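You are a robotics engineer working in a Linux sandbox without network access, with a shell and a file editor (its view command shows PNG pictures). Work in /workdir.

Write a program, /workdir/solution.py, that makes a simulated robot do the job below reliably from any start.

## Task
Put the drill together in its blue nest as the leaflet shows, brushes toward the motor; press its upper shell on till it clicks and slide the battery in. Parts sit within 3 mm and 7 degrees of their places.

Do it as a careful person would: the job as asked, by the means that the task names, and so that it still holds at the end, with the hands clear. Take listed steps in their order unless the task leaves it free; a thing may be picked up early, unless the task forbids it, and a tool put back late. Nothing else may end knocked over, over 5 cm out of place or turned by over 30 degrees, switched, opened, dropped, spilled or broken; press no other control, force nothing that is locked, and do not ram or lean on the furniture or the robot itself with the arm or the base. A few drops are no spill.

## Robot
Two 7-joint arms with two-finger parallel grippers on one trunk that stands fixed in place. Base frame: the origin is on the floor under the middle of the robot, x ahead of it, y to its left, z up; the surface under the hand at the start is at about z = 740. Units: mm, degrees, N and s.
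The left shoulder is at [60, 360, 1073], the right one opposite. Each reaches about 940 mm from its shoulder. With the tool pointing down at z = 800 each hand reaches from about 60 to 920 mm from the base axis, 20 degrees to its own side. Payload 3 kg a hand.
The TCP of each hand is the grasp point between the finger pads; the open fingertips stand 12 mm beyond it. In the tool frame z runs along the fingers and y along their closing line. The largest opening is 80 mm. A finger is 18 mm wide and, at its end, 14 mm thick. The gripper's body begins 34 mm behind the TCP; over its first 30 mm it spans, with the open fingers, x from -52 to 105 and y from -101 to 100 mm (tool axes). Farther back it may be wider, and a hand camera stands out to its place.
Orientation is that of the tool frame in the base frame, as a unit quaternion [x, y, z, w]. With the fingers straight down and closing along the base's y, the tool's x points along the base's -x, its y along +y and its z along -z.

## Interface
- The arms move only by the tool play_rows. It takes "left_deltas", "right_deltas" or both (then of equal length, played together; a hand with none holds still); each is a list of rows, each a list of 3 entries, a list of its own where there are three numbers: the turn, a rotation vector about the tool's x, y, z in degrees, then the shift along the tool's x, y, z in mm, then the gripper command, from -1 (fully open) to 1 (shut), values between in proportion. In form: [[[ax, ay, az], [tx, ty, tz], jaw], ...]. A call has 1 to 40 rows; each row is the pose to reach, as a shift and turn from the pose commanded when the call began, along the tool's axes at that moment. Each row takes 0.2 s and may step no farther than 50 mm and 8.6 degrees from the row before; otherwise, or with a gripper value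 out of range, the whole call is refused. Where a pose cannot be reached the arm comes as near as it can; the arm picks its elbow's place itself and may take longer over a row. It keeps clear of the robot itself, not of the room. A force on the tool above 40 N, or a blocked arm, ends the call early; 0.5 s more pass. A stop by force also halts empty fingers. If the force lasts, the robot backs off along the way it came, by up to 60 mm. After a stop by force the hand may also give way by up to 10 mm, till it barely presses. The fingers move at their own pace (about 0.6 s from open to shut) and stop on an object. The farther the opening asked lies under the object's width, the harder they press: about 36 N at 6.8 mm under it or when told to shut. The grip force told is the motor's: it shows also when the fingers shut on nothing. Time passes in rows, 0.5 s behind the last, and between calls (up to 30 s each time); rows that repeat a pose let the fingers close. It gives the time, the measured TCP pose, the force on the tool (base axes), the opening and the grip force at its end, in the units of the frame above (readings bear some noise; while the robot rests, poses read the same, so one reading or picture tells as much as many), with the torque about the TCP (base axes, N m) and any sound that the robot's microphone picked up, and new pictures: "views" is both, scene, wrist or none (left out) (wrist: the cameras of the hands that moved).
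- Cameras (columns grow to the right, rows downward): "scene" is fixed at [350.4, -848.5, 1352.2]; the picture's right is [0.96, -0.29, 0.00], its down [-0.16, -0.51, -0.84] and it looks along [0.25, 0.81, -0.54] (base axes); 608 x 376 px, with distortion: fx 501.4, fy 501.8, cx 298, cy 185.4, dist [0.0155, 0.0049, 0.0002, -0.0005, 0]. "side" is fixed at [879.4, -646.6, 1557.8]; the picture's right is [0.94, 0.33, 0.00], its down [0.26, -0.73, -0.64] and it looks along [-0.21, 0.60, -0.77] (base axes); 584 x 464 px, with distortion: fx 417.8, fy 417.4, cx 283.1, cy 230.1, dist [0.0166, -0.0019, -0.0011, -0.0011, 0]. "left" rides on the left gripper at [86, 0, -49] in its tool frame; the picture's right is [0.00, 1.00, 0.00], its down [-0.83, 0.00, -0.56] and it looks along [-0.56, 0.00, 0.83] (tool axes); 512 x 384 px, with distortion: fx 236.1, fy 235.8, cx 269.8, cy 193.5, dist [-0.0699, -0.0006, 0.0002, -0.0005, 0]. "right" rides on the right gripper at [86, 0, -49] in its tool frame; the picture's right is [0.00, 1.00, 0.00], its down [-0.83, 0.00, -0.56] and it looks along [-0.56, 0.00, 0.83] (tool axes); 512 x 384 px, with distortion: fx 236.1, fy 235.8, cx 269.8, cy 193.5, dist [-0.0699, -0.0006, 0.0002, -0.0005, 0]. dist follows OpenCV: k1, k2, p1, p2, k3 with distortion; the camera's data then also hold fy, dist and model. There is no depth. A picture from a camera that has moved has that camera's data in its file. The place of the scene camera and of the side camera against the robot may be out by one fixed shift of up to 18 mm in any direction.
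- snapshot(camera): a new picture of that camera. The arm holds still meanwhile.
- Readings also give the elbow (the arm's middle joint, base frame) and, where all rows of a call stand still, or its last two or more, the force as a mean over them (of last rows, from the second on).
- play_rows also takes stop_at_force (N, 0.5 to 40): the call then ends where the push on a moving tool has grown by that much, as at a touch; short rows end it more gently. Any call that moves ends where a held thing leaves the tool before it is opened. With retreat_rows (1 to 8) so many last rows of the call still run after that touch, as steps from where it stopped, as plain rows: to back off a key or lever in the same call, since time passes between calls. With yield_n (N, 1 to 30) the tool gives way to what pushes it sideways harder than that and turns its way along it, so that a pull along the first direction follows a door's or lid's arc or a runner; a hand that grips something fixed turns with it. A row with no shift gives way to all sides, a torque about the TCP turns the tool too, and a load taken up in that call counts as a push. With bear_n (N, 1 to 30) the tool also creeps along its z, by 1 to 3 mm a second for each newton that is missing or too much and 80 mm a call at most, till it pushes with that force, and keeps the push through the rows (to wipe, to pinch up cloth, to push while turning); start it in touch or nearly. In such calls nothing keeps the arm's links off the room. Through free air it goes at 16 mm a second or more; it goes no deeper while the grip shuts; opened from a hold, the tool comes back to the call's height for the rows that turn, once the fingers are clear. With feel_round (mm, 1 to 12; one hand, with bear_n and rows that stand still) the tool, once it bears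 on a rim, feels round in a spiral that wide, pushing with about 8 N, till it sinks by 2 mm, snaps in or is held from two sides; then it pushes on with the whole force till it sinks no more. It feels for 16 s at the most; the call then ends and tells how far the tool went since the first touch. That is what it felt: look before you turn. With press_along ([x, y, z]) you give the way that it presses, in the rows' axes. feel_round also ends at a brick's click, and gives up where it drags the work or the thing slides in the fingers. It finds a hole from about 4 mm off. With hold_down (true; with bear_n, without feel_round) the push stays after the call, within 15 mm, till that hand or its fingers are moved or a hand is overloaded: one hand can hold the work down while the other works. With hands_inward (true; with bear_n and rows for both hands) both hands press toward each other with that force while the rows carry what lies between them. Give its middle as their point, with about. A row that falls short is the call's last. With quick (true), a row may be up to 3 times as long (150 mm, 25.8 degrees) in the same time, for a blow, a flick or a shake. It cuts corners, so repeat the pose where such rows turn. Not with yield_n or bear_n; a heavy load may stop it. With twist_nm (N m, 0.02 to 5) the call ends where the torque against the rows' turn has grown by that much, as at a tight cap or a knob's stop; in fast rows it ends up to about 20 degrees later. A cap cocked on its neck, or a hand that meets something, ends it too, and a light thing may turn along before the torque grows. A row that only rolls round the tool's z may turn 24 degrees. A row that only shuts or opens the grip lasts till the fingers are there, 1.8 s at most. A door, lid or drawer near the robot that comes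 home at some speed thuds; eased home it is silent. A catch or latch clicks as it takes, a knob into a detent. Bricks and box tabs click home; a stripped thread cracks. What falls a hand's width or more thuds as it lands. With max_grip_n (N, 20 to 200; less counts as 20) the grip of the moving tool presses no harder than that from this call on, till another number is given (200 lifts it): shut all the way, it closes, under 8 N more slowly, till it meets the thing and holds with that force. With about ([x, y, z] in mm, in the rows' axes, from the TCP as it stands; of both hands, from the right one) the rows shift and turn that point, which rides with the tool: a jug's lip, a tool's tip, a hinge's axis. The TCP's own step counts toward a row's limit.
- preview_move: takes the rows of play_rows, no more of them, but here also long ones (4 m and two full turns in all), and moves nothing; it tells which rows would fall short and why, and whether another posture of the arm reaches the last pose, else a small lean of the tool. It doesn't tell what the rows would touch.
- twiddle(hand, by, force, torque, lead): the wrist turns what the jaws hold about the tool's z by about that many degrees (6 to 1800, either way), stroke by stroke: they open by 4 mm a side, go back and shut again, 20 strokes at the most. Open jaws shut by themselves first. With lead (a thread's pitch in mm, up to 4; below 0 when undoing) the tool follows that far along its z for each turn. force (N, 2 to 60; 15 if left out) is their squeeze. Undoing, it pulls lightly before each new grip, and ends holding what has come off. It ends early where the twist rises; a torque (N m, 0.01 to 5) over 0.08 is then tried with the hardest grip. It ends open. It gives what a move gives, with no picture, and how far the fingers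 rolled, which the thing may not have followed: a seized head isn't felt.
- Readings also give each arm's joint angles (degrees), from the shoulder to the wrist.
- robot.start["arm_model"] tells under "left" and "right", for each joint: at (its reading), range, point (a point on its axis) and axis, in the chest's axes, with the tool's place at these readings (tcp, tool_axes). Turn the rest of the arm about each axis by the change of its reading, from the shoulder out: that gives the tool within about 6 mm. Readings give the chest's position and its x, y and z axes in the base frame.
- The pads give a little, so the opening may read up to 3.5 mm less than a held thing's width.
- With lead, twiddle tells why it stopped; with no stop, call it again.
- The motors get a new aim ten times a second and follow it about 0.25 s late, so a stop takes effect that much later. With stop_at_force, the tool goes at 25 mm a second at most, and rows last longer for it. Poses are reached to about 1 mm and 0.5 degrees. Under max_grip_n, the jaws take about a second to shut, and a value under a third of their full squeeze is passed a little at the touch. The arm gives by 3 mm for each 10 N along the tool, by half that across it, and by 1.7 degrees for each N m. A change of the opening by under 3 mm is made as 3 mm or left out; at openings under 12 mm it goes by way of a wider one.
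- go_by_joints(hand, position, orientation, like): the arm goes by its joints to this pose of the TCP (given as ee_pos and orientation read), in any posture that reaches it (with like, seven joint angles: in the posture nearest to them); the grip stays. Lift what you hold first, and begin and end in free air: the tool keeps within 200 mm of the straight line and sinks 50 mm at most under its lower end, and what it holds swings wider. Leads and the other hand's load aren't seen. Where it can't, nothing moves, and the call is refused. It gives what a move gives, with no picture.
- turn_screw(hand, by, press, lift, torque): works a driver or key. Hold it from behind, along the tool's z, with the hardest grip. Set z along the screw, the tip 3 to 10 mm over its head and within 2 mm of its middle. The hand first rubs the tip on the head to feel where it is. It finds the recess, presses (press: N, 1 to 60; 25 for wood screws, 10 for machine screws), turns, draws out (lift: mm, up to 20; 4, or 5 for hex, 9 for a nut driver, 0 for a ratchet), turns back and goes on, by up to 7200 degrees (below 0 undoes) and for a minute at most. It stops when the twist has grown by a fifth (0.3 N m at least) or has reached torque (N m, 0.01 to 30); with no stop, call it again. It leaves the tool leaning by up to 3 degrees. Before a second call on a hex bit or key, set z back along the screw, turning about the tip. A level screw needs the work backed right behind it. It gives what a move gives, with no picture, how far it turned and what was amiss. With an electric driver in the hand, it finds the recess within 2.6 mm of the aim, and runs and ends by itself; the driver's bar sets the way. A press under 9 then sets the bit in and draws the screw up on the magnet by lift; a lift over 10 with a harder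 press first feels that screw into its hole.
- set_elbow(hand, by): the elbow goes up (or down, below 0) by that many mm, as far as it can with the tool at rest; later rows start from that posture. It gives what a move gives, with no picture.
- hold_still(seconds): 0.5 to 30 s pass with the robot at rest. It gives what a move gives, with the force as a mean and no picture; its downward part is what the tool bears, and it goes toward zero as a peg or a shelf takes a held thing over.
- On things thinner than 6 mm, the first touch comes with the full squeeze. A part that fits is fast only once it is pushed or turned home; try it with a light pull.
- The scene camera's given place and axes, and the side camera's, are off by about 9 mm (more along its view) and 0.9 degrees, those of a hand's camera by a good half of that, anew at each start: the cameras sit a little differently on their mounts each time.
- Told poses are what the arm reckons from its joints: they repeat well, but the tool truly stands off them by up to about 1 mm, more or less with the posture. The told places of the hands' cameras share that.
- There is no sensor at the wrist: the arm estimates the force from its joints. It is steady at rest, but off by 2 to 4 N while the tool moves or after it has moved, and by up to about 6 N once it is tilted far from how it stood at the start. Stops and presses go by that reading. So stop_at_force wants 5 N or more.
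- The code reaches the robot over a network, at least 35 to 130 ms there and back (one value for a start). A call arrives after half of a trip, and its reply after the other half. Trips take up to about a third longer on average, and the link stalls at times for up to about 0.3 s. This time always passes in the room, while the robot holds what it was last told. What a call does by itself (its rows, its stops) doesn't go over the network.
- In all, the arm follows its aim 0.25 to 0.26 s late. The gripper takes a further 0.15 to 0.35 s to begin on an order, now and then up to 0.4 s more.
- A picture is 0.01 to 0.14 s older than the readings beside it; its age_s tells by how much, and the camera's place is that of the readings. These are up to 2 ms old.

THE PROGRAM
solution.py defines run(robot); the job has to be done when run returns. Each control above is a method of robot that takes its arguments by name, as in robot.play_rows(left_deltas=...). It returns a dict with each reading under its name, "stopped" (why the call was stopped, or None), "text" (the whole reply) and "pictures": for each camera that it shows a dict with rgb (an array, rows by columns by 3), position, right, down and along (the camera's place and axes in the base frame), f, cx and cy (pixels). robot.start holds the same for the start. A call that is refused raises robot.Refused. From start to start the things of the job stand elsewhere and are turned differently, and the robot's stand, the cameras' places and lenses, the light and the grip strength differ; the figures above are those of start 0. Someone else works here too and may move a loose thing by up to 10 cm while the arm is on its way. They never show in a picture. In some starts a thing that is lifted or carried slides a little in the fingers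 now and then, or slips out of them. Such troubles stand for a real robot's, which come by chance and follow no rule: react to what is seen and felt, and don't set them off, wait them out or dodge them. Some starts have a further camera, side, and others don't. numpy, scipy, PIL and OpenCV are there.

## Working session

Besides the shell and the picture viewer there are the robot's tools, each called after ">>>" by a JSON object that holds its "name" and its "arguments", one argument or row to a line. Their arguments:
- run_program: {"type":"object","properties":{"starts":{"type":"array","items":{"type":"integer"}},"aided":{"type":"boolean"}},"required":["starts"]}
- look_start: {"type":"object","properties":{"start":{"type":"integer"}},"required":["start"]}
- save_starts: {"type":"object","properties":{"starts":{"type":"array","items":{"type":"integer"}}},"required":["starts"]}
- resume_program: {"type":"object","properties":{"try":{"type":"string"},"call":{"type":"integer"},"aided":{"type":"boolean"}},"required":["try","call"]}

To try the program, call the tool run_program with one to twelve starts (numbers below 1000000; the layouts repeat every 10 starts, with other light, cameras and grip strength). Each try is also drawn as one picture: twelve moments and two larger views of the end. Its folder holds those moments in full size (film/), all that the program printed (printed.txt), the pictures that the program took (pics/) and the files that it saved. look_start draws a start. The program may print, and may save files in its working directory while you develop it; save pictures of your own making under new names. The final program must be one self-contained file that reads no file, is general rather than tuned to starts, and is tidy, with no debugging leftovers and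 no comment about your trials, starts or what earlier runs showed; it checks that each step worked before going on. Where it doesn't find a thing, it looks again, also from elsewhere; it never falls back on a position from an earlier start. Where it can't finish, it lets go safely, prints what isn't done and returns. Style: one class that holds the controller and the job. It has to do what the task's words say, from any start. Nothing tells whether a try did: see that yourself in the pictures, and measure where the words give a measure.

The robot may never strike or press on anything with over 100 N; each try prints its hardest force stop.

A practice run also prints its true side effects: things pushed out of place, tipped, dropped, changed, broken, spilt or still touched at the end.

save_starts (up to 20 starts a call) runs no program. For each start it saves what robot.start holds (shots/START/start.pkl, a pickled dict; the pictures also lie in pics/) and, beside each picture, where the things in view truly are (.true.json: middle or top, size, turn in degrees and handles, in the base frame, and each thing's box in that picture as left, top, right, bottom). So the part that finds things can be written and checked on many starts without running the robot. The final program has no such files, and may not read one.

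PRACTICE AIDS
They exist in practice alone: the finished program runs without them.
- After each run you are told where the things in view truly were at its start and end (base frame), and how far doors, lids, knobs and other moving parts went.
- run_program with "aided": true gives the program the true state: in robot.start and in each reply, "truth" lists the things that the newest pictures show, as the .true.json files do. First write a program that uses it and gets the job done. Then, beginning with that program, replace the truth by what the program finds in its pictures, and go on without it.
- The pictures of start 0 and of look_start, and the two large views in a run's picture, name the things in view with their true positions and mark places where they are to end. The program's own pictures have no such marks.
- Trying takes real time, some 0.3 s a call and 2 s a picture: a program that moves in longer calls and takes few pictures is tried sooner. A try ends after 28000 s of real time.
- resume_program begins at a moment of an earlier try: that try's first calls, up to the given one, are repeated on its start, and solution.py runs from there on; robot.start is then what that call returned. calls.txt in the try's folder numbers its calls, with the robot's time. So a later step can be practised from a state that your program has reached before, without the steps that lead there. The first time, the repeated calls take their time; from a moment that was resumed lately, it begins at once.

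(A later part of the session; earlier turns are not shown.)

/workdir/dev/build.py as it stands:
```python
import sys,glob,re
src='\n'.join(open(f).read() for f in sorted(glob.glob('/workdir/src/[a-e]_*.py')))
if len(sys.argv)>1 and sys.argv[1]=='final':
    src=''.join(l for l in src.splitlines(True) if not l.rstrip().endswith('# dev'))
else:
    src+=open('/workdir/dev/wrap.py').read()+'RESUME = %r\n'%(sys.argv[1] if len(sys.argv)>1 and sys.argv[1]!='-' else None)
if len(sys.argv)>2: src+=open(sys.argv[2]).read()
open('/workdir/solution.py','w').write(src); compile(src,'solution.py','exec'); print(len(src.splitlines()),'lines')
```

```bash
cd /workdir && export OMP_NUM_THREADS=1 OPENBLAS_NUM_THREADS=1 && python3 dev/build.py && cat dev/tr.sh dev/tiles.py dev/rv.py && sed -n 284,296p src/e_job.py
```

```text
1626 lines
#!/bin/bash
# short trace of a run: only plans that are unusual, troubles and seat results
grep -v '   \. ' runs/$1/trace.txt | grep -v 'found\|recognise\|fit shell\|fit before\|in hand\|note over\|calib\|relaxed' | cut -c1-${2:-130} | sed 's/support/s/; s/spread \[[^]]*\]//; s/time: .*//; s/cpu .*//'
import sys,glob,cv2,numpy as np
run=sys.argv[1]; lo,hi=int(sys.argv[2]),int(sys.argv[3]); n=int(sys.argv[4]) if len(sys.argv)>4 else 8
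ims=[cv2.imread(f) for f in sorted(glob.glob(f'/workdir/runs/{run}/tile_*.jpg')) if lo<=int(f.split('_')[-2])<=hi]
ims+=[ims[0]*0]*(-len(ims)%n); cv2.imwrite('/workdir/pics/m.png',np.vstack([np.hstack(ims[i:i+n]) for i in range(0,len(ims),n)]))
# views of a logged run, with the state's calibration
import sys,pickle,glob,time; sys.path.insert(0,'/workdir/dev')
for f in sorted(glob.glob('/workdir/src/[a-e]_*.py')): exec(open(f).read())
exec(open('/workdir/dev/wrap.py').read())
import log
np.set_printoptions(suppress=True,linewidth=170,precision=2)
def sheet(ims,n,name='m'):
    ims=list(ims)+[ims[0]*0]*(-len(ims)%n); cv2.imwrite(f'/workdir/pics/{name}.png',np.vstack([np.hstack(ims[i:i+n]) for i in range(0,len(ims),n)]))
def reply(L,n):
    r=dict([e for e in L if e[0]==n][0][3]); r['pictures']={h:log.pic(r,h) for h in r['pictures']}; return r
def job_at(run,n,L=None):
    L=L or log.load(run); fs=[f for f in sorted(glob.glob(f'/workdir/runs/{run}/state_*.pkl')) if int(f[-7:-4])<=n]
    job=DrillJob.__new__(DrillJob); job.__dict__.update(pickle.load(open(fs[-1],'rb'))[1]); job.L=L
    for it,(k,s) in zip(job.parts,[(k,s) for k in kinds() for s in k.seats]): it.kind,it.shape,it.seat=k,k.shape,s
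    job.shell.shape=lower_shell()
    return job
def view_at(job,n):
    job.reading=reply(job.L,n); h=[h for h in job.hands if h.name in job.reading['pictures']][0]; return job.view(h)
def crop(v,c,half,its=(),scene=(),n=400,gain=1.0,text=''):
    d=unit(c-v.pose[:3,3]); r=unit(np.cross(v.pose[:3,1],d)); dn=np.cross(d,r); g=np.mgrid[-1:1:n*1j,-1:1:n*1j]*half
    im=cv2.remap(np.clip(v.image[:,:,::-1]*150*gain,0,255).astype(np.uint8),project(v,c+g[1][...,None]*r+g[0][...,None]*dn).astype(np.float32),None,cv2.INTER_CUBIC)
    for it in its:
        q=outline(it,v.pose[:3,3],list(its)+list(scene)+v.near).points-v.pose[:3,3]; q=q/(q@d)[:,None]*length(c-v.pose[:3,3])
        for a,b in zip(q@r,q@dn): cv2.circle(im,(int((a/half+1)*(n-1)*2),int((b/half+1)*(n-1)*2)),3,(0,255,0),-1,cv2.LINE_AA,2)
    cv2.putText(im,str(text),(2,12),0,.45,(0,0,255),1); return im
            frame = find_card(shown, foot, 130) if shown else None
            if frame is not None:
                self.cards.append(thing(leaflet(), frame))
                foot = frame[:3, 3] - (0, 560, 0)
        for maps in atlas:
            maps.free &= ~cover(maps.view, self.cards)
        for part in sorted(self.parts, key=lambda part: BOLDEST_FIRST.index(part.kind.name)):
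            spots = grid(self.shell.pose[:3, 3] - (45, 0, 0), FIELD, max(4, part.shape.radius / 9))
            found = self.search(part, atlas, spots[self.elbow_room(spots, part, 3) >= 3], part.kind.downs[:1])
            if found and found.score > 0.1:
                part.pose, part.lost = found.pose, False
                for maps in atlas:
                    maps.free &= ~cover(maps.view, [part])
```

>>> {"name": "run_program", "arguments": {
  "starts": [0,1,3]
}}

```text
start 0: the program ran to its end; ended at 1233 s after 631 calls; force stops 0; side effects: none; picture: runs/019_start0/film.png
truly, at the start (base frame, mm): gear unit with chuck middle [822.0, 246.0, 760.0], turned -173.0 degrees; drill motor middle [768.0, 60.0, 758.0], turned -46.0 degrees; brass brush holder middle [658.0, 156.0, 752.0], turned 26.0 degrees; brass brush holder middle [881.0, 162.0, 752.0], turned 150.0 degrees; dust filter middle [786.0, -42.0, 753.0], turned 67.0 degrees; red speed slide middle [469.0, 2.0, 751.0], turned -161.0 degrees; white work light middle [567.0, 199.0, 751.0], turned 72.0 degrees; yellow reversing lever middle [499.0, 133.0, 751.0], turned 116.0 degrees; belt clip middle [710.0, 128.0, 751.0], turned -167.0 degrees; trigger switch middle [501.0, 246.0, 756.0], turned 122.0 degrees; blue capacitor middle [615.0, 105.0, 755.0], turned -46.0 degrees; green control board middle [781.0, -105.0, 756.0], turned 65.0 degrees; grey terminal block middle [629.0, -236.0, 755.0], turned 25.0 degrees; drill battery middle [404.0, -141.0, 764.0], turned -146.0 degrees; upper drill shell middle [702.0, -358.0, 752.0], turned -6.0 degrees; lower drill shell middle [637.0, -84.0, 758.0], turned -90.0 degrees
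truly, at the end (base frame, mm): gear unit with chuck middle [699.0, -8.0, 770.0], turned -90.0 degrees; drill motor middle [700.0, -105.0, 770.0], turned -91.0 degrees; brass brush holder middle [686.0, -124.0, 770.0], turned -90.0 degrees; dust filter middle [699.0, -146.0, 770.0], turned 90.0 degrees; red speed slide middle [727.0, -43.0, 770.0], turned -90.0 degrees; white work light middle [672.0, -33.0, 770.0], turned 90.0 degrees; yellow reversing lever middle [658.0, -67.0, 769.0], turned 10.0 degrees; belt clip middle [581.0, -135.0, 770.0], turned -170.0 degrees; trigger switch middle [640.0, -85.0, 770.0], turned -80.0 degrees; blue capacitor middle [619.0, -101.0, 769.0], turned 131.0 degrees; green control board middle [604.0, -105.0, 770.0], turned -80.0 degrees; grey terminal block middle [591.0, -107.0, 769.0], turned 100.0 degrees; drill battery middle [550.0, -114.0, 770.0], turned -80.0 degrees; upper drill shell middle [638.0, -84.0, 782.0], turned -90.0 degrees
Setback: the brush holder stands otherwise than it seemed.
Setback: the brush holder stands otherwise than it seemed.
Setback: the brush holder slipped out of the fingers.
Setback: the work light stands otherwise than it seemed.
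Setback: the control board does not go in.
Setback: the control board does not go in.
The drill is together.
cpu 214 real 693 robot 1233 calls 631

start 1: the program ran to its end; ended at 982 s after 477 calls; force stops 0; side effects: none; picture: runs/019_start1/film.png
truly, at the start (base frame, mm): gear unit with chuck middle [812.0, 172.0, 760.0], turned 37.0 degrees; drill motor middle [854.0, -47.0, 758.0], turned -84.0 degrees; brass brush holder middle [658.0, 97.0, 752.0], turned 88.0 degrees; brass brush holder middle [714.0, 54.0, 752.0], turned 149.0 degrees; dust filter middle [419.0, 7.0, 753.0], turned 9.0 degrees; red speed slide middle [522.0, 23.0, 751.0], turned -19.0 degrees; white work light middle [833.0, -127.0, 751.0], turned 156.0 degrees; yellow reversing lever middle [423.0, -46.0, 751.0], turned 20.0 degrees; belt clip middle [458.0, -222.0, 751.0], turned -54.0 degrees; trigger switch middle [615.0, 120.0, 756.0], turned -88.0 degrees; blue capacitor middle [724.0, 109.0, 755.0], turned 88.0 degrees; green control board middle [833.0, 86.0, 756.0], turned 57.0 degrees; grey terminal block middle [767.0, 78.0, 755.0], turned 39.0 degrees; drill battery middle [558.0, -303.0, 764.0], turned 57.0 degrees; upper drill shell middle [762.0, -393.0, 752.0], turned 96.0 degrees; lower drill shell middle [687.0, -134.0, 758.0], turned -90.0 degrees
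truly, at the end (base frame, mm): gear unit with chuck middle [750.0, -59.0, 770.0], turned -90.0 degrees; drill motor middle [749.0, -155.0, 770.0], turned -90.0 degrees; brass brush holder middle [735.0, -174.0, 770.0], turned -90.0 degrees; brass brush holder middle [763.0, -175.0, 770.0], turned 90.0 degrees; dust filter middle [749.0, -196.0, 770.0], turned 90.0 degrees; red speed slide middle [777.0, -93.0, 770.0], turned -90.0 degrees; white work light middle [722.0, -82.0, 770.0], turned 90.0 degrees; yellow reversing lever middle [708.0, -117.0, 769.0], turned 10.0 degrees; belt clip middle [631.0, -184.0, 770.0], turned -170.0 degrees; trigger switch middle [690.0, -135.0, 770.0], turned -80.0 degrees; blue capacitor middle [669.0, -151.0, 769.0], turned 23.0 degrees; green control board middle [654.0, -154.0, 770.0], turned -80.0 degrees; grey terminal block middle [641.0, -157.0, 769.0], turned -80.0 degrees; drill battery middle [599.0, -163.0, 770.0], turned -81.0 degrees; upper drill shell middle [688.0, -133.0, 782.0], turned -90.0 degrees
Setback: the gear unit is not where it was.
The drill is together.
cpu 189 real 556 robot 982 calls 477

start 3: the program ran to its end; ended at 954 s after 466 calls; force stops 0; side effects: none; picture: runs/019_start3/film.png
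truly, at the start (base frame, mm): gear unit with chuck middle [793.0, 241.0, 760.0], turned -132.0 degrees; drill motor middle [785.0, -132.0, 758.0], turned 15.0 degrees; brass brush holder middle [480.0, 196.0, 752.0], turned 159.0 degrees; brass brush holder middle [652.0, 131.0, 752.0], turned 172.0 degrees; dust filter middle [438.0, 167.0, 753.0], turned -87.0 degrees; red speed slide middle [545.0, 139.0, 751.0], turned 122.0 degrees; white work light middle [771.0, 48.0, 751.0], turned 94.0 degrees; yellow reversing lever middle [695.0, 78.0, 751.0], turned 140.0 degrees; belt clip middle [544.0, 214.0, 751.0], turned 51.0 degrees; trigger switch middle [480.0, -241.0, 756.0], turned 100.0 degrees; blue capacitor middle [589.0, 151.0, 755.0], turned 108.0 degrees; green control board middle [582.0, -313.0, 756.0], turned -62.0 degrees; grey terminal block middle [804.0, 56.0, 755.0], turned 131.0 degrees; drill battery middle [480.0, 38.0, 764.0], turned -100.0 degrees; upper drill shell middle [739.0, -327.0, 752.0], turned -8.0 degrees; lower drill shell middle [637.0, -84.0, 758.0], turned -90.0 degrees
truly, at the end (base frame, mm): gear unit with chuck middle [699.0, -7.0, 770.0], turned -89.0 degrees; drill motor middle [699.0, -106.0, 770.0], turned -89.0 degrees; brass brush holder middle [685.0, -125.0, 770.0], turned -90.0 degrees; brass brush holder middle [714.0, -125.0, 770.0], turned 90.0 degrees; dust filter middle [700.0, -147.0, 770.0], turned -90.0 degrees; red speed slide middle [727.0, -43.0, 770.0], turned -90.0 degrees; white work light middle [672.0, -33.0, 770.0], turned 90.0 degrees; yellow reversing lever middle [658.0, -67.0, 769.0], turned 10.0 degrees; belt clip middle [581.0, -135.0, 770.0], turned -170.0 degrees; trigger switch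 middle [640.0, -86.0, 770.0], turned -80.0 degrees; blue capacitor middle [620.0, -103.0, 769.0], turned -55.0 degrees; green control board middle [605.0, -105.0, 770.0], turned 100.0 degrees; grey terminal block middle [592.0, -107.0, 769.0], turned 100.0 degrees; drill battery middle [550.0, -115.0, 770.0], turned -80.0 degrees; upper drill shell middle [638.0, -84.0, 782.0], turned -89.0 degrees
Setback: the brush holder stands otherwise than it seemed.
Setback: the trigger switch slipped out of the fingers.
The drill is together.
cpu 181 real 539 robot 954 calls 466
```

```bash
cd /workdir && cp src/e_job.py dev/e_job_v3.txt && dev/tr.sh 019_start0 150
```

```text
#2 note parked left [2.10 10.40 0.90 74.30 -0.20 95.40 2.80] None
#24 note parked right [5.40 10.60 -3.00 74.00 0.50 95.60 2.50] None
#45 note parked left [8.80 10.50 -7.00 74.20 1.40 95.50 1.90] None
#46 note preview right [658.60 154.70 765.49 214.75 0.00 -0.00] [683.85 -124.87 783.42 180.03 -0.10 -0.15] right hand would fall short: row 7, 8, 9, 1
#47 PLAN brush holder right cost 9 at [659 155 765 35 -0 0] w 12 25 25  
Setback: the brush holder stands otherwise than it seemed.
#49 PLAN brush holder right cost 9 at [658 156 766 -64 0 -0] w 12 25 25  
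#63 note down brush holder [0.09 0.31 0.42 0.00 0.23 -0.16]
#67   fit seated brush holder s 0.65  delta [-0.10 0.64 0.61 0.12 -1.36 0.64]
#69 note parked right [4.40 10.30 -1.90 74.30 0.30 95.30 2.60] None
#70 note preview left [882.40 162.23 768.75 -184.42 35.00 -0.00] [461.02 -59.58 768.58 22.58 35.00 0.00] left hand would fall short: row 7, 10 (row 7:
#71 note preview left [882.40 162.23 768.75 -184.42 35.00 -0.00] [461.02 -60.42 768.58 -22.42 35.00 0.00] left hand would fall short: row 7, 10 (row 7
#72 note preview left [882.40 162.23 768.75 -184.42 35.00 -0.00] [458.98 60.42 768.58 -202.42 35.00 0.00] left hand would fall short: row 7 (row 7: th
#73 note preview left [882.40 162.23 768.75 -184.42 35.00 -0.00] [458.98 59.58 768.58 -157.42 35.00 0.00] left hand would fall short: row 7, 10 (row 7
#74 note preview left [882.40 162.23 768.75 -184.42 35.00 -0.00] [459.58 58.98 768.58 -112.42 35.00 0.00] left hand would fall short: row 7, 10 (row 7
#75 note preview left [882.40 162.23 768.75 -184.42 35.00 -0.00] [460.42 58.98 768.58 -67.42 35.00 0.00] left hand would fall short: row 7, 10 (row 7:
#76 note preview left [882.40 162.23 768.75 -184.42 35.00 -0.00] [461.02 60.42 768.58 22.58 35.00 0.00] left hand would fall short: row 7, 10 (row 7: 
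#77 note preview left [882.40 162.23 768.75 -184.42 35.00 -0.00] [461.02 59.58 768.58 -22.42 35.00 0.00] left hand would fall short: row 7, 10 (row 7:
#78 note preview left [882.40 162.23 768.75 -184.42 35.00 -0.00] [461.02 -79.58 768.58 22.58 35.00 0.00] left hand would fall short: row 7, 10 (row 7:
#79 note preview left [882.40 162.23 768.75 -184.42 35.00 -0.00] [461.02 -80.42 768.58 -22.42 35.00 0.00] left hand would fall short: row 7, 10 (row 7
#80 note preview left [882.40 162.23 768.75 -184.42 35.00 -0.00] [438.98 60.42 768.58 -202.42 35.00 0.00] left hand would fall short: row 7 (row 7: th
#81 note preview left [882.40 162.23 768.75 -184.42 35.00 -0.00] [438.98 59.58 768.58 -157.42 35.00 0.00] left hand would fall short: row 7, 10 (row 7
#82 note preview left [882.40 162.23 768.75 -184.42 35.00 -0.00] [439.58 58.98 768.58 -112.42 35.00 0.00] left hand would fall short: row 7, 10 (row 7
#83 note preview left [882.40 162.23 768.75 -184.42 35.00 -0.00] [440.42 58.98 768.58 -67.42 35.00 0.00] left hand would fall short: row 7, 10 (row 7:
#84 note preview left [882.40 162.23 768.75 -184.42 35.00 -0.00] [441.02 60.42 768.58 22.58 35.00 0.00] left hand would fall short: row 7, 10 (row 7: 
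#85 note preview left [882.40 162.23 768.75 -184.42 35.00 -0.00] [441.02 59.58 768.58 -22.42 35.00 0.00] left hand would fall short: row 7, 10 (row 7:
#86 note preview left [882.40 162.23 768.75 -184.42 35.00 -0.00] [458.98 80.42 768.58 -202.42 35.00 0.00] left hand would fall short: row 7 (row 7: th
#87 note preview left [882.40 162.23 768.75 -184.42 35.00 -0.00] [458.98 79.58 768.58 -157.42 35.00 0.00] left hand would fall short: row 7, 10 (row 7
#88 note preview left [882.40 162.23 768.75 -184.42 35.00 -0.00] [459.58 78.98 768.58 -112.42 35.00 0.00] left hand would fall short: row 7, 10 (row 7
#89 note preview left [882.40 162.23 768.75 -184.42 35.00 -0.00] [460.42 78.98 768.58 -67.42 35.00 0.00] left hand would fall short: row 7, 10 (row 7:
#90 note preview left [882.40 162.23 768.75 -184.42 35.00 -0.00] [461.02 80.42 768.58 22.58 35.00 0.00] left hand would fall short: row 7, 10 (row 7: 
#91 note preview left [882.40 162.23 768.75 -184.42 35.00 -0.00] [461.02 79.58 768.58 -22.42 35.00 0.00] left hand would fall short: row 7, 10 (row 7:
#92 note preview left [882.40 162.23 768.75 -184.42 35.00 -0.00] [438.98 79.58 768.58 -157.42 35.00 0.00] left hand would fall short: row 7, 10 (row 7
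#93 note preview left [882.40 162.23 768.75 -184.42 35.00 -0.00] [439.58 78.98 768.58 -112.42 35.00 0.00] left hand would fall short: row 7, 10 (row 7
#94 PLAN gear unit left cost 11 at [831 247 765 -173 12 -0] w 40 53 46 to [429 81 765 -173 12 0] 
#107 PLAN brush holder left cost 14 at [882 162 768 -22 -22 0] w 12 25 18 to [460 -59 768 -67 -22 0] 
Setback: the brush holder stands otherwise than it seemed.
#109 PLAN brush holder left cost 25 at [882 163 771 -23 -22 0] w 11 24 17 to [460 -59 771 -23 -22 0] 
Setback: the brush holder slipped out of the fingers.
#120 note parked left [5.50 10.30 -3.10 74.40 0.80 95.20 2.30] None
#135 note parked right [4.60 10.60 -2.20 74.00 0.70 95.60 2.30] None
#136 PLAN brush holder right cost 2 at [462 -56 766 68 -0 0] w 12 25 25  
#150 note down brush holder [0.02 -0.48 0.42 -0.34 0.46 -0.12]
#154   fit seated brush holder s 0.65  delta [-0.93 -1.05 0.18 0.59 -0.32 0.95]
#155 PLAN dust filter right cost 8 at [785 -42 772 -23 -12 -0] w 7 20 13 to [460 -60 771 -23 -12 0] 
#169 PLAN dust filter right cost 3 at [460 -60 766 67 0 0] w 30 43 43  
#186 note down dust filter [-0.80 0.83 0.42 -0.16 -0.00 -0.04]
#190   fit seated dust filter s 0.85  delta [1.27 0.41 0.84 -0.00 -2.17 -0.10]
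#191 PLAN reversing lever right cost 3 at [500 133 764 208 0 -0] w 9 22 22  
#202 note down reversing lever [-0.27 -0.30 -0.35 0.00 -0.00 -0.44]
#207   fit seated reversing lever s 0.54  delta [-0.34 -0.89 -0.45 -6.40 0.55 0.92]
#209 note parked right [6.20 10.50 -4.00 74.10 0.80 95.40 2.70] None
#210 PLAN work light left cost 4 at [567 198 764 71 0 0] w 11 24 24  
Setback: the work light stands otherwise than it seemed.
#213 note parked left [3.80 10.50 -1.00 74.00 0.10 95.50 2.70] None
#214 PLAN work light right cost 0 at [567 198 764 74 -0 0] w 11 24 24  
#233 note down work light [-0.09 -0.71 0.43 0.00 0.16 0.04]
#237   fit seated work light s 0.71  delta [-1.04 1.24 0.97 0.13 1.41 1.13]
#238 PLAN speed slide right cost 0 at [468 2 764 18 -0 -0] w 11 24 24  
#257 note down speed slide [-0.07 0.26 0.56 -0.00 -0.00 0.23]
#261   fit seated speed slide s 0.64  delta [0.38 -0.83 0.78 -0.40 -0.32 0.38]
#263 note parked right [3.20 10.30 -0.50 74.30 0.20 95.30 2.70] None
#264 PLAN belt clip left cost 1 at [700 126 764 -168 -0 0] w 12 25 25  
#282 note down belt clip [-0.46 0.28 -0.03 0.13 0.22 -0.01]
#287   fit seated belt clip s 0.52  delta [-0.36 -0.16 0.09 -3.17 -1.69 0.62]
#288 PLAN motor left cost 10 at [761 68 767 -47 -0 -0] w 36 49 49  
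#303 note down motor [0.28 0.08 0.39 0.16 -0.33 0.16]
#307   fit seated motor s 0.47  delta [0.75 1.36 1.29 1.49 -1.27 -1.54]
#309 note parked left [5.10 10.20 -2.60 74.40 0.60 95.20 2.50] None
#310 PLAN gear unit right cost 0 at [429 81 763 7 0 0] w 40 53 53  
#328 note down gear unit [-0.16 0.54 1.19 -0.08 -0.24 0.00]
#332   fit seated gear unit s 0.62  delta [1.19 -0.20 0.72 1.58 0.41 0.03]
#333 PLAN terminal block right cost 0 at [629 -235 770 25 0 -0] w 9 22 22  
#351 note down terminal block [-0.14 0.26 -0.06 -0.10 -0.23 -0.05]
#355   fit seated terminal block s 0.72  delta [-0.04 -0.83 0.77 -0.25 1.74 0.20]
#356 PLAN control board right cost 3 at [778 -103 769 -25 -0 -0] w 26 39 39  
#370 note down control board [0.36 -0.10 4.29 -0.25 -0.21 -0.18]
#377 note down control board [-0.07 -0.10 3.90 -0.14 -0.22 0.25]
#387 note down control board [-0.70 0.60 7.42 0.15 0.33 -0.18]
#392 note down control board [0.27 -0.02 7.28 0.00 0.00 0.17]
#396 note down control board [-0.40 -0.60 7.60 -0.00 -0.00 -0.07]
#400 note down control board [0.22 1.38 6.86 -0.00 -0.00 -0.05]
#406 note down control board [0.07 -0.39 7.23 -0.00 -0.00 0.01]
#410 note down control board [-0.19 0.81 7.26 -0.00 -0.00 -0.17]
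#420 note down control board [-0.03 0.55 7.24 -0.00 -0.00 0.13]
#424 note down control board [0.68 -0.59 7.10 -0.00 -0.00 -0.11]
Setback: the control board does not go in.
#431 PLAN control board right cost 7 at [778 -103 769 155 0 0] w 26 39 39  
#446 note down control board [-0.13 0.83 3.58 -0.10 0.12 -0.14]
#451 note down control board [-0.09 0.42 3.60 -0.10 0.12 0.30]
#456 note down control board [-0.62 0.51 3.36 -0.10 0.12 -0.13]
#465 note down control board [0.24 0.48 3.28 0.45 -0.16 -0.26]
#469 note down control board [-0.29 0.06 3.39 -0.26 -0.32 0.41]
#475 note down control board [-0.23 1.40 3.29 0.12 0.10 -0.15]
#481 note down control board [-0.16 0.33 3.37 -0.09 0.24 0.06]
#490 note down control board [1.03 1.60 3.49 0.55 -0.28 -0.30]
#496 note down control board [-0.46 1.70 3.40 -0.21 0.25 0.43]
#502 note down control board [0.56 0.15 3.35 -0.45 0.15 0.30]
Setback: the control board does not go in.
#509 PLAN control board right cost 9 at [778 -103 769 -25 -0 -0] w 26 39 39  
#525 note down control board [0.69 0.01 0.80 -0.24 -0.09 -0.02]
#529   fit seated control board s 0.66  delta [0.52 0.03 1.16 -0.13 -0.05 0.13]
#530 note preview right [614.24 105.46 769.10 -32.43 -0.00 0.00] [618.58 -102.15 783.27 189.89 0.00 0.00] right hand would fall short: row 7, 8, 9, 10
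#531 note preview right [614.07 105.11 769.10 -17.43 -0.00 0.00] [618.58 -102.15 783.27 189.89 0.00 0.00] right hand would fall short: row 7, 8, 9, 10
#532 note preview right [614.01 104.72 769.10 -2.43 -0.00 0.00] [618.58 -102.15 783.27 189.89 0.00 0.00] right hand would fall short: row 7, 8, 9, 10 
#533 PLAN capacitor right cost 2 at [614 104 769 13 -0 -0] w 13 26 26  
#545 note down capacitor [-0.36 0.14 0.10 0.22 -0.13 0.16]
#549   fit seated capacitor s 0.70  delta [-0.71 0.29 0.15 0.18 -0.10 -0.15]
#550 PLAN trigger switch right cost 15 at [496 257 778 32 -0 -0] w 26 39 39  
#567 note down trigger switch [0.16 0.02 0.36 0.12 0.10 0.33]
#571   fit seated trigger switch s 0.52  delta [-0.16 0.31 0.76 0.36 0.11 0.46]
#572 note preview right [717.41 -381.38 754.85 -86.37 0.00 -0.00] [613.88 -102.72 784.54 190.00 0.00 0.00] right hand would fall short: row 7, 8, 9, 1
#573 PLAN upper shell right cost 4 at [717 -381 755 94 -0 0] w 50 63 63  
#579   fit seated brush holder s 0.75  delta [-0.13 0.60 0.41 0.15 -0.39 0.08]
#579   fit seated brush holder s 0.71  delta [-0.45 -0.05 0.38 1.01 0.28 -0.41]
#579   fit seated dust filter s 0.54  delta [-1.69 0.67 1.08 2.56 6.03 0.53]
#579   fit seated reversing lever s 0.68  delta [0.37 -1.34 1.61 -9.87 -0.05 -0.58]
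#579   fit seated work light s 0.67  delta [-0.71 0.42 0.97 0.56 0.86 1.09]
#579   fit seated speed slide s 0.70  delta [0.61 -0.99 0.33 -3.09 -1.80 -0.21]
#579   fit seated belt clip s 0.70  delta [-0.40 -1.26 1.18 -8.10 -0.58 0.25]
#579   fit seated motor s 0.73  delta [0.74 0.53 0.43 0.03 -0.48 -0.52]
#579   fit seated gear unit s 0.66  delta [1.00 -0.12 0.49 0.58 -0.27 0.21]
#579   fit seated terminal block s 0.72  delta [-0.12 -1.22 0.36 -1.86 0.93 -0.17]
#579   fit seated control board s 0.71  delta [0.16 -0.25 0.97 -0.30 -0.09 0.18]
#579   fit seated capacitor s 0.74  delta [-0.88 0.52 0.10 0.29 0.68 0.37]
#579   fit seated trigger switch s 0.60  delta [0.13 -0.07 0.90 -0.50 -0.92 0.86]
#591 note down upper shell [-0.16 0.56 1.65 0.34 0.03 0.02]
#596   fit seated upper shell s 0.74  delta [-0.74 0.79 0.15 -0.13 0.19 -0.06]
#598 note parked right [3.40 10.20 -0.70 74.40 0.30 95.10 2.70] None
#599 PLAN battery left cost 1 at [395 -128 772 -56 0 -0] w 50 63 63  
#605   fit seated brush holder s 0.00  delta [0.00 0.00 0.00 0.00 0.00 0.00]
#605   fit seated brush holder s 0.00  delta [-0.00 -0.00 0.00 0.00 0.00 0.00]
#605   fit seated dust filter s 0.00  delta [0.00 0.00 0.00 0.00 0.00 0.00]
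#605   fit seated reversing lever s 0.44  delta [-0.85 0.85 0.76 -2.82 2.69 -0.21]
#605   fit seated work light s 0.53  delta [-0.39 1.13 0.28 0.46 -0.98 -0.41]
#605   fit seated speed slide s 0.00  delta [0.00 0.00 0.00 0.00 0.00 0.00]
#605   fit seated belt clip s 0.63  delta [0.08 1.29 1.12 1.13 3.07 1.93]
#605   fit seated motor s 0.00  delta [0.00 0.00 0.00 0.00 0.00 0.00]
#605   fit seated gear unit s 0.43  delta [0.90 0.05 -0.14 1.39 -0.33 0.77]
#605   fit seated terminal block s 0.00  delta [0.00 0.00 0.00 0.00 0.00 -0.00]
#605   fit seated control board s 0.00  delta [0.00 0.00 0.00 0.00 0.00 -0.00]
#605   fit seated capacitor s 0.00  delta [0.00 -0.00 0.00 0.00 0.00 -0.00]
#605   fit seated trigger switch s 0.55  delta [-0.56 -4.18 -0.36 0.61 0.71 -5.26]
#605   fit seated upper shell s 0.62  delta [0.09 0.02 0.02 -0.05 0.26 -0.01]
#618 note down battery [0.17 3.23 -0.52 -0.33 0.14 0.11]
#619 note slid [0.34 3.23 -0.45 -0.45 0.15 0.22]
#623   fit seated battery s 0.49  delta [0.39 3.10 -1.18 -0.43 -0.03 0.34]
#629   fit seated battery s 0.72  delta [0.25 0.59 -0.63 -0.22 0.18 -0.24]
#631 note parked left [6.30 10.60 -4.10 74.00 0.70 95.50 2.60] None
The drill is together.
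```

View /workdir/runs/019_start0/film.png

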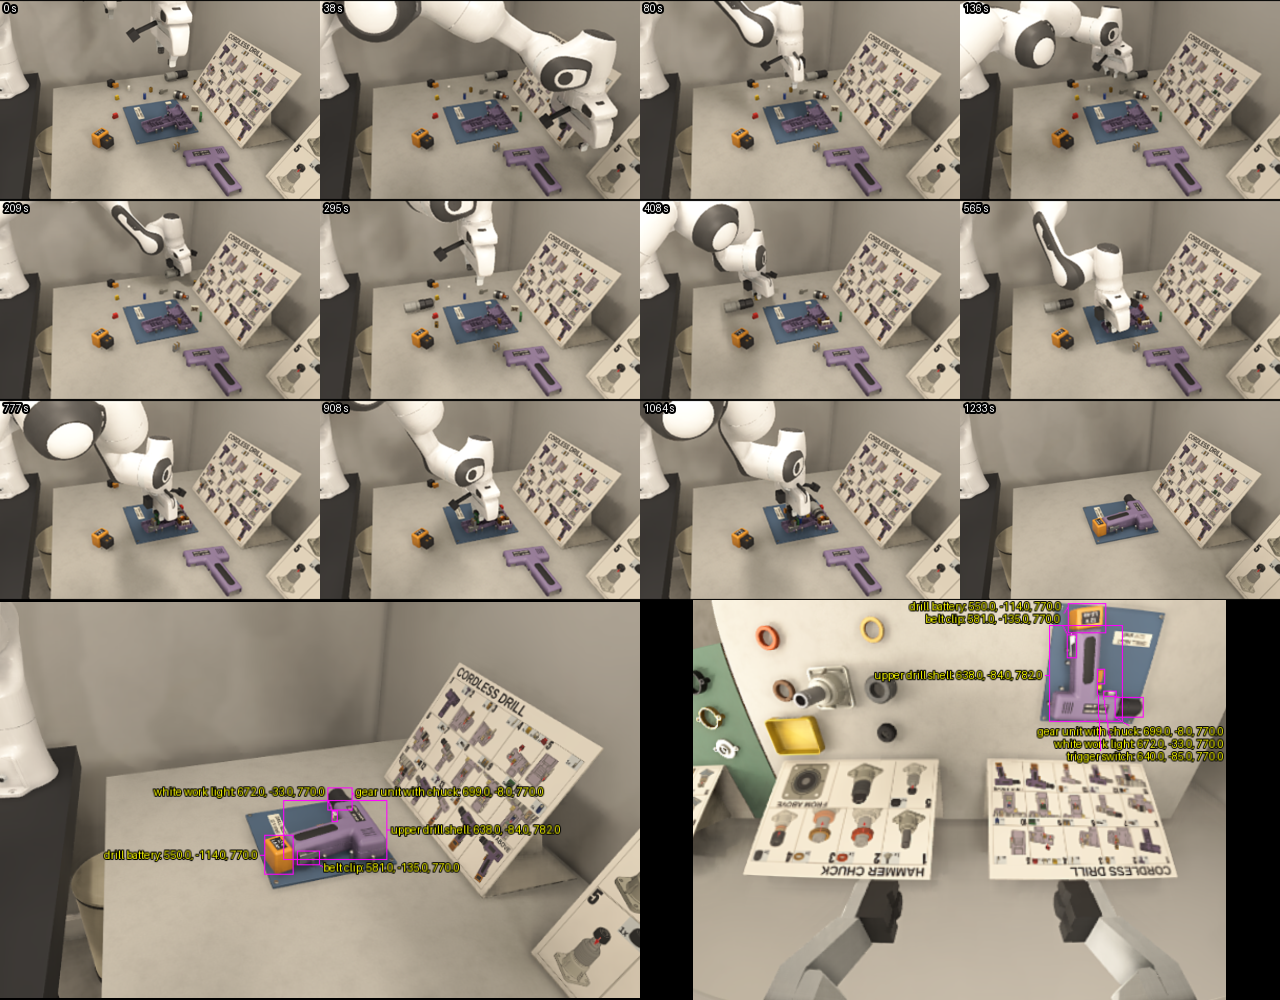

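```bash
cd /workdir && awk -F'[# ]' '$2>=356 && $2<=392' runs/019_start0/trace.txt | cut -c1-210; python3 dev/tiles.py 019_start0 356 400 8
```

```text
#356 PLAN control board right cost 3 at [778 -103 769 -25 -0 -0] w 26 39 39  cpu 151 t 692
#357   . r [812.3 -122.1 831.2] miss [0.8 -2.0 0.8 0.2 0.2 0.2] F [-1.9 0.1 -1.4] gap 39.2 0.0  
#357   recognise control board [0.89] newest 0.89
#358   . r [776.3 -104.7 793.1] miss [0.9 -1.7 1.1 0.0 0.2 0.1] F [-0.3 1.0 -0.1] gap 39.2 0.0  
#358   recognise control board [0.88] newest 0.87
#359   . r [776.4 -104.6 768.2] miss [0.9 -1.5 0.9 0.0 0.2 0.2] F [-1.7 1.8 -0.3] gap 39.2 0.0 {'stop_at_force': 7} 
#359   recognise control board [0.88] newest 0.89
#359   fit before grip support 0.90 spread [0.04 0.06 0.05 0.08 0.08 0.23] delta [-0.90 1.53 -0.92 -0.04 -0.30 -0.20]
#360   . r [777.3 -105.1 768.2] miss [0.5 -2.6 1.5 0.0 0.2 0.2] F [-1.6 1.0 -0.6] gap 39.2 0.1  
#361   . r [778.1 -103.1 769.6] miss [0.6 -1.6 0.8 0.0 0.2 0.2] F [-2.3 1.1 -0.6] gap 39.2 0.1  
#362   . r [778.1 -103.1 769.6] miss [0.6 -1.6 0.8 0.0 0.2 0.2] F [-2.3 1.0 -0.5] gap 25.4 35.5  
#363   . r [778.1 -103.1 769.6] miss [0.6 -1.6 0.8 0.0 0.2 0.2] F [-2.2 1.0 -0.6] gap 25.4 35.9  
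#363   fit in hand free support 0.76 spread [0.10 0.20 0.18 0.38 0.24 0.54] delta [-0.34 0.15 -0.19 -0.52 -0.04 -0.32]
#364   . r [777.8 -103.5 784.3] miss [0.7 -2.1 1.1 0.0 0.2 0.2] F [-2.4 -0.1 -1.8] gap 25.4 36.3  
#365   . r [545.5 -116.8 831.0] miss [-1.8 1.2 1.0 -0.1 -0.1 0.2] F [-0.8 -1.1 -0.7] gap 25.0 35.9  
#365   fit in hand free support 0.75 spread [0.10 0.24 0.23 0.36 0.25 0.54] delta [-0.88 0.18 3.83 0.03 0.84 0.13]
#365   fit shell support 0.77 spread [0.10 0.06 0.23 0.12 0.14 0.06] delta [-0.08 -0.20 -0.27 0.00 0.00 0.03]
#366   . r [604.8 -105.7 830.8] miss [-1.3 1.2 1.2 -0.1 -0.2 0.1] F [-1.9 0.9 0.0] gap 25.0 35.5  
#367   . r [604.7 -106.0 806.8] miss [-1.5 1.4 0.3 -0.2 -0.1 0.0] F [-1.6 1.4 -0.6] gap 25.0 35.9  
#367   fit in hand free support 0.73 spread [0.12 0.20 0.15 0.36 0.26 0.61] delta [-0.87 0.08 3.56 -0.05 5.44 0.09]
#367   fit shell support 0.74 spread [0.03 0.03 0.07 0.05 0.07 0.03] delta [-0.08 0.14 0.38 0.00 0.00 0.04]
#368   . r [604.7 -105.6 803.7] miss [-1.5 1.1 0.8 -0.2 -0.2 0.2] F [-2.3 0.2 -0.9] gap 25.0 36.1  
#369   . r [605.9 -104.3 803.3] miss [-1.3 0.9 0.8 -0.2 -0.2 0.2] F [-2.0 1.7 -1.0] gap 25.0 36.1  
#369 note over [0.12 -0.26 19.79 -0.25 -0.21 -0.18]
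#370   . r [606.1 -104.5 787.8] miss [-1.1 1.1 -5.0 -0.2 -0.2 0.2] F [-1.7 0.5 1.5] gap 25.0 36.0 {'stop_at_force': 9} stopped in row 18 (right hand): touch
#370 note down control board [0.36 -0.10 4.29 -0.25 -0.21 -0.18]
#371   . r [605.5 -105.1 804.0] miss [-0.7 0.5 0.5 -0.0 0.0 -0.1] F [-1.0 -0.6 -1.9] gap 25.0 36.2  
#372   . r [605.5 -104.6 806.7] miss [-0.6 0.2 0.8 -0.2 -0.1 -0.4] F [-1.0 -1.1 -2.4] gap 25.0 36.0  
#372   fit in hand free support 0.73 spread [0.12 0.22 0.16 0.38 0.25 0.64] delta [-0.90 0.03 3.67 -0.05 4.44 0.51]
#372   fit shell support 0.70 spread [0.04 0.04 0.08 0.06 0.08 0.03] delta [0.02 -0.16 -0.02 0.00 0.00 0.02]
#373   . r [605.7 -104.6 804.4] miss [-0.2 0.3 0.1 -0.2 -0.1 -0.3] F [-1.5 -0.2 -1.7] gap 25.0 35.3  
#374   . r [605.7 -104.7 804.1] miss [-0.4 0.7 0.0 -0.2 -0.1 -0.3] F [-1.4 -0.1 -1.8] gap 25.0 36.4  
#375   . r [605.9 -103.7 803.1] miss [-0.3 0.1 0.6 -0.2 -0.1 -0.3] F [-1.5 -1.3 -1.5] gap 25.0 36.4  
#376   . r [605.9 -103.8 803.1] miss [-0.2 -0.2 0.2 -0.2 -0.1 -0.3] F [-1.7 -1.3 -1.6] gap 25.0 35.9  
#376 note over [-0.35 0.05 19.60 -0.14 -0.22 0.25]
#377   . r [605.8 -104.1 787.4] miss [-0.4 0.1 -5.2 -0.2 -0.1 -0.3] F [-1.0 0.2 0.2] gap 25.0 35.7 {'stop_at_force': 9} stopped in row 17 (right hand): touch
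#377 note down control board [-0.07 -0.10 3.90 -0.14 -0.22 0.25]
#378   . r [605.4 -103.8 804.0] miss [-0.3 -0.4 0.5 -0.0 0.0 -0.1] F [-2.3 -0.3 -2.6] gap 25.0 36.6  
#379   . r [605.9 -104.8 807.0] miss [-0.1 0.5 0.5 0.3 0.1 0.1] F [-2.3 -0.2 -1.6] gap 25.0 36.0  
#379   fit in hand free support 0.36 spread [0.16 0.47 0.40 1.36 0.41 0.91] delta [0.21 -0.02 -1.07 -0.05 1.74 -0.19]
#379   fit shell support 0.71 spread [0.03 0.04 0.08 0.07 0.08 0.03] delta [0.35 0.01 -0.23 0.00 0.00 -0.02]
#380   . r [605.5 -105.5 804.1] miss [-0.5 -0.3 0.2 0.3 0.1 0.2] F [-0.9 0.6 -0.4] gap 25.0 35.1  
#381   . r [606.6 -105.8 803.9] miss [0.2 -0.2 -0.0 0.3 0.1 0.2] F [-0.5 1.6 -0.2] gap 25.0 36.0  
#382   . r [606.1 -106.6 803.0] miss [-0.1 0.5 0.5 0.3 0.1 0.2] F [-0.4 2.4 0.2] gap 25.0 36.2  
#383   . r [605.6 -105.6 803.0] miss [-0.4 -0.0 0.1 0.3 0.1 0.1] F [-0.7 2.2 0.5] gap 25.0 36.1  
#384   . r [606.5 -105.9 802.8] miss [0.2 0.2 -0.1 0.3 0.1 0.2] F [-0.2 2.2 0.4] gap 25.0 36.5  
#385   . r [605.6 -105.4 802.0] miss [-0.3 -0.4 0.3 0.3 0.1 0.1] F [-0.3 1.4 0.2] gap 25.0 35.8  
#386   . r [606.0 -105.7 802.5] miss [-0.2 -0.5 -0.6 0.3 0.1 0.2] F [-0.6 1.0 -0.2] gap 25.0 36.2  
#386 note over [-0.20 0.00 19.22 0.15 0.33 -0.18]
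#387   . r [606.5 -105.1 790.7] miss [0.4 -1.0 -9.5 0.3 0.1 0.2] F [-1.8 0.7 1.1] gap 25.0 35.7 {'stop_at_force': 9} stopped in row 15 (right hand): touch
#387 note down control board [-0.70 0.60 7.42 0.15 0.33 -0.18]
#388   . r [605.9 -107.0 804.0] miss [-0.9 1.8 0.3 -0.1 -0.0 -0.1] F [0.3 0.2 -0.6] gap 25.0 36.0  
#389   . r [605.4 -106.2 806.5] miss [-0.8 1.5 0.8 0.0 0.0 -0.2] F [-1.1 1.9 0.5] gap 25.0 35.8  
#389   fit in hand free support 0.36 spread [0.13 0.54 0.52 2.01 0.37 0.82] delta [0.46 -0.06 -1.16 -0.34 -0.16 -0.66]
#389   fit shell support 0.67 spread [0.04 0.04 0.08 0.06 0.08 0.03] delta [-0.27 0.01 0.15 0.00 0.00 -0.02]
#390   . r [605.5 -104.3 804.5] miss [-0.4 1.0 -0.1 0.0 0.0 -0.2] F [-0.9 0.3 -0.2] gap 25.0 36.2  
#391   . r [605.5 -103.4 804.1] miss [-0.5 0.8 -0.1 0.0 0.0 -0.2] F [-1.0 0.3 -0.1] gap 25.0 35.9  
#391 note over [0.14 -0.20 20.68 0.00 0.00 0.17]
#392   . r [605.7 -103.5 790.7] miss [-0.3 1.0 -8.9 0.0 0.0 -0.2] F [0.2 0.4 -1.1] gap 25.0 36.1 {'stop_at_force': 9} stopped in row 16 (right hand): touch
#392 note down control board [0.27 -0.02 7.28 0.00 0.00 0.17]
```

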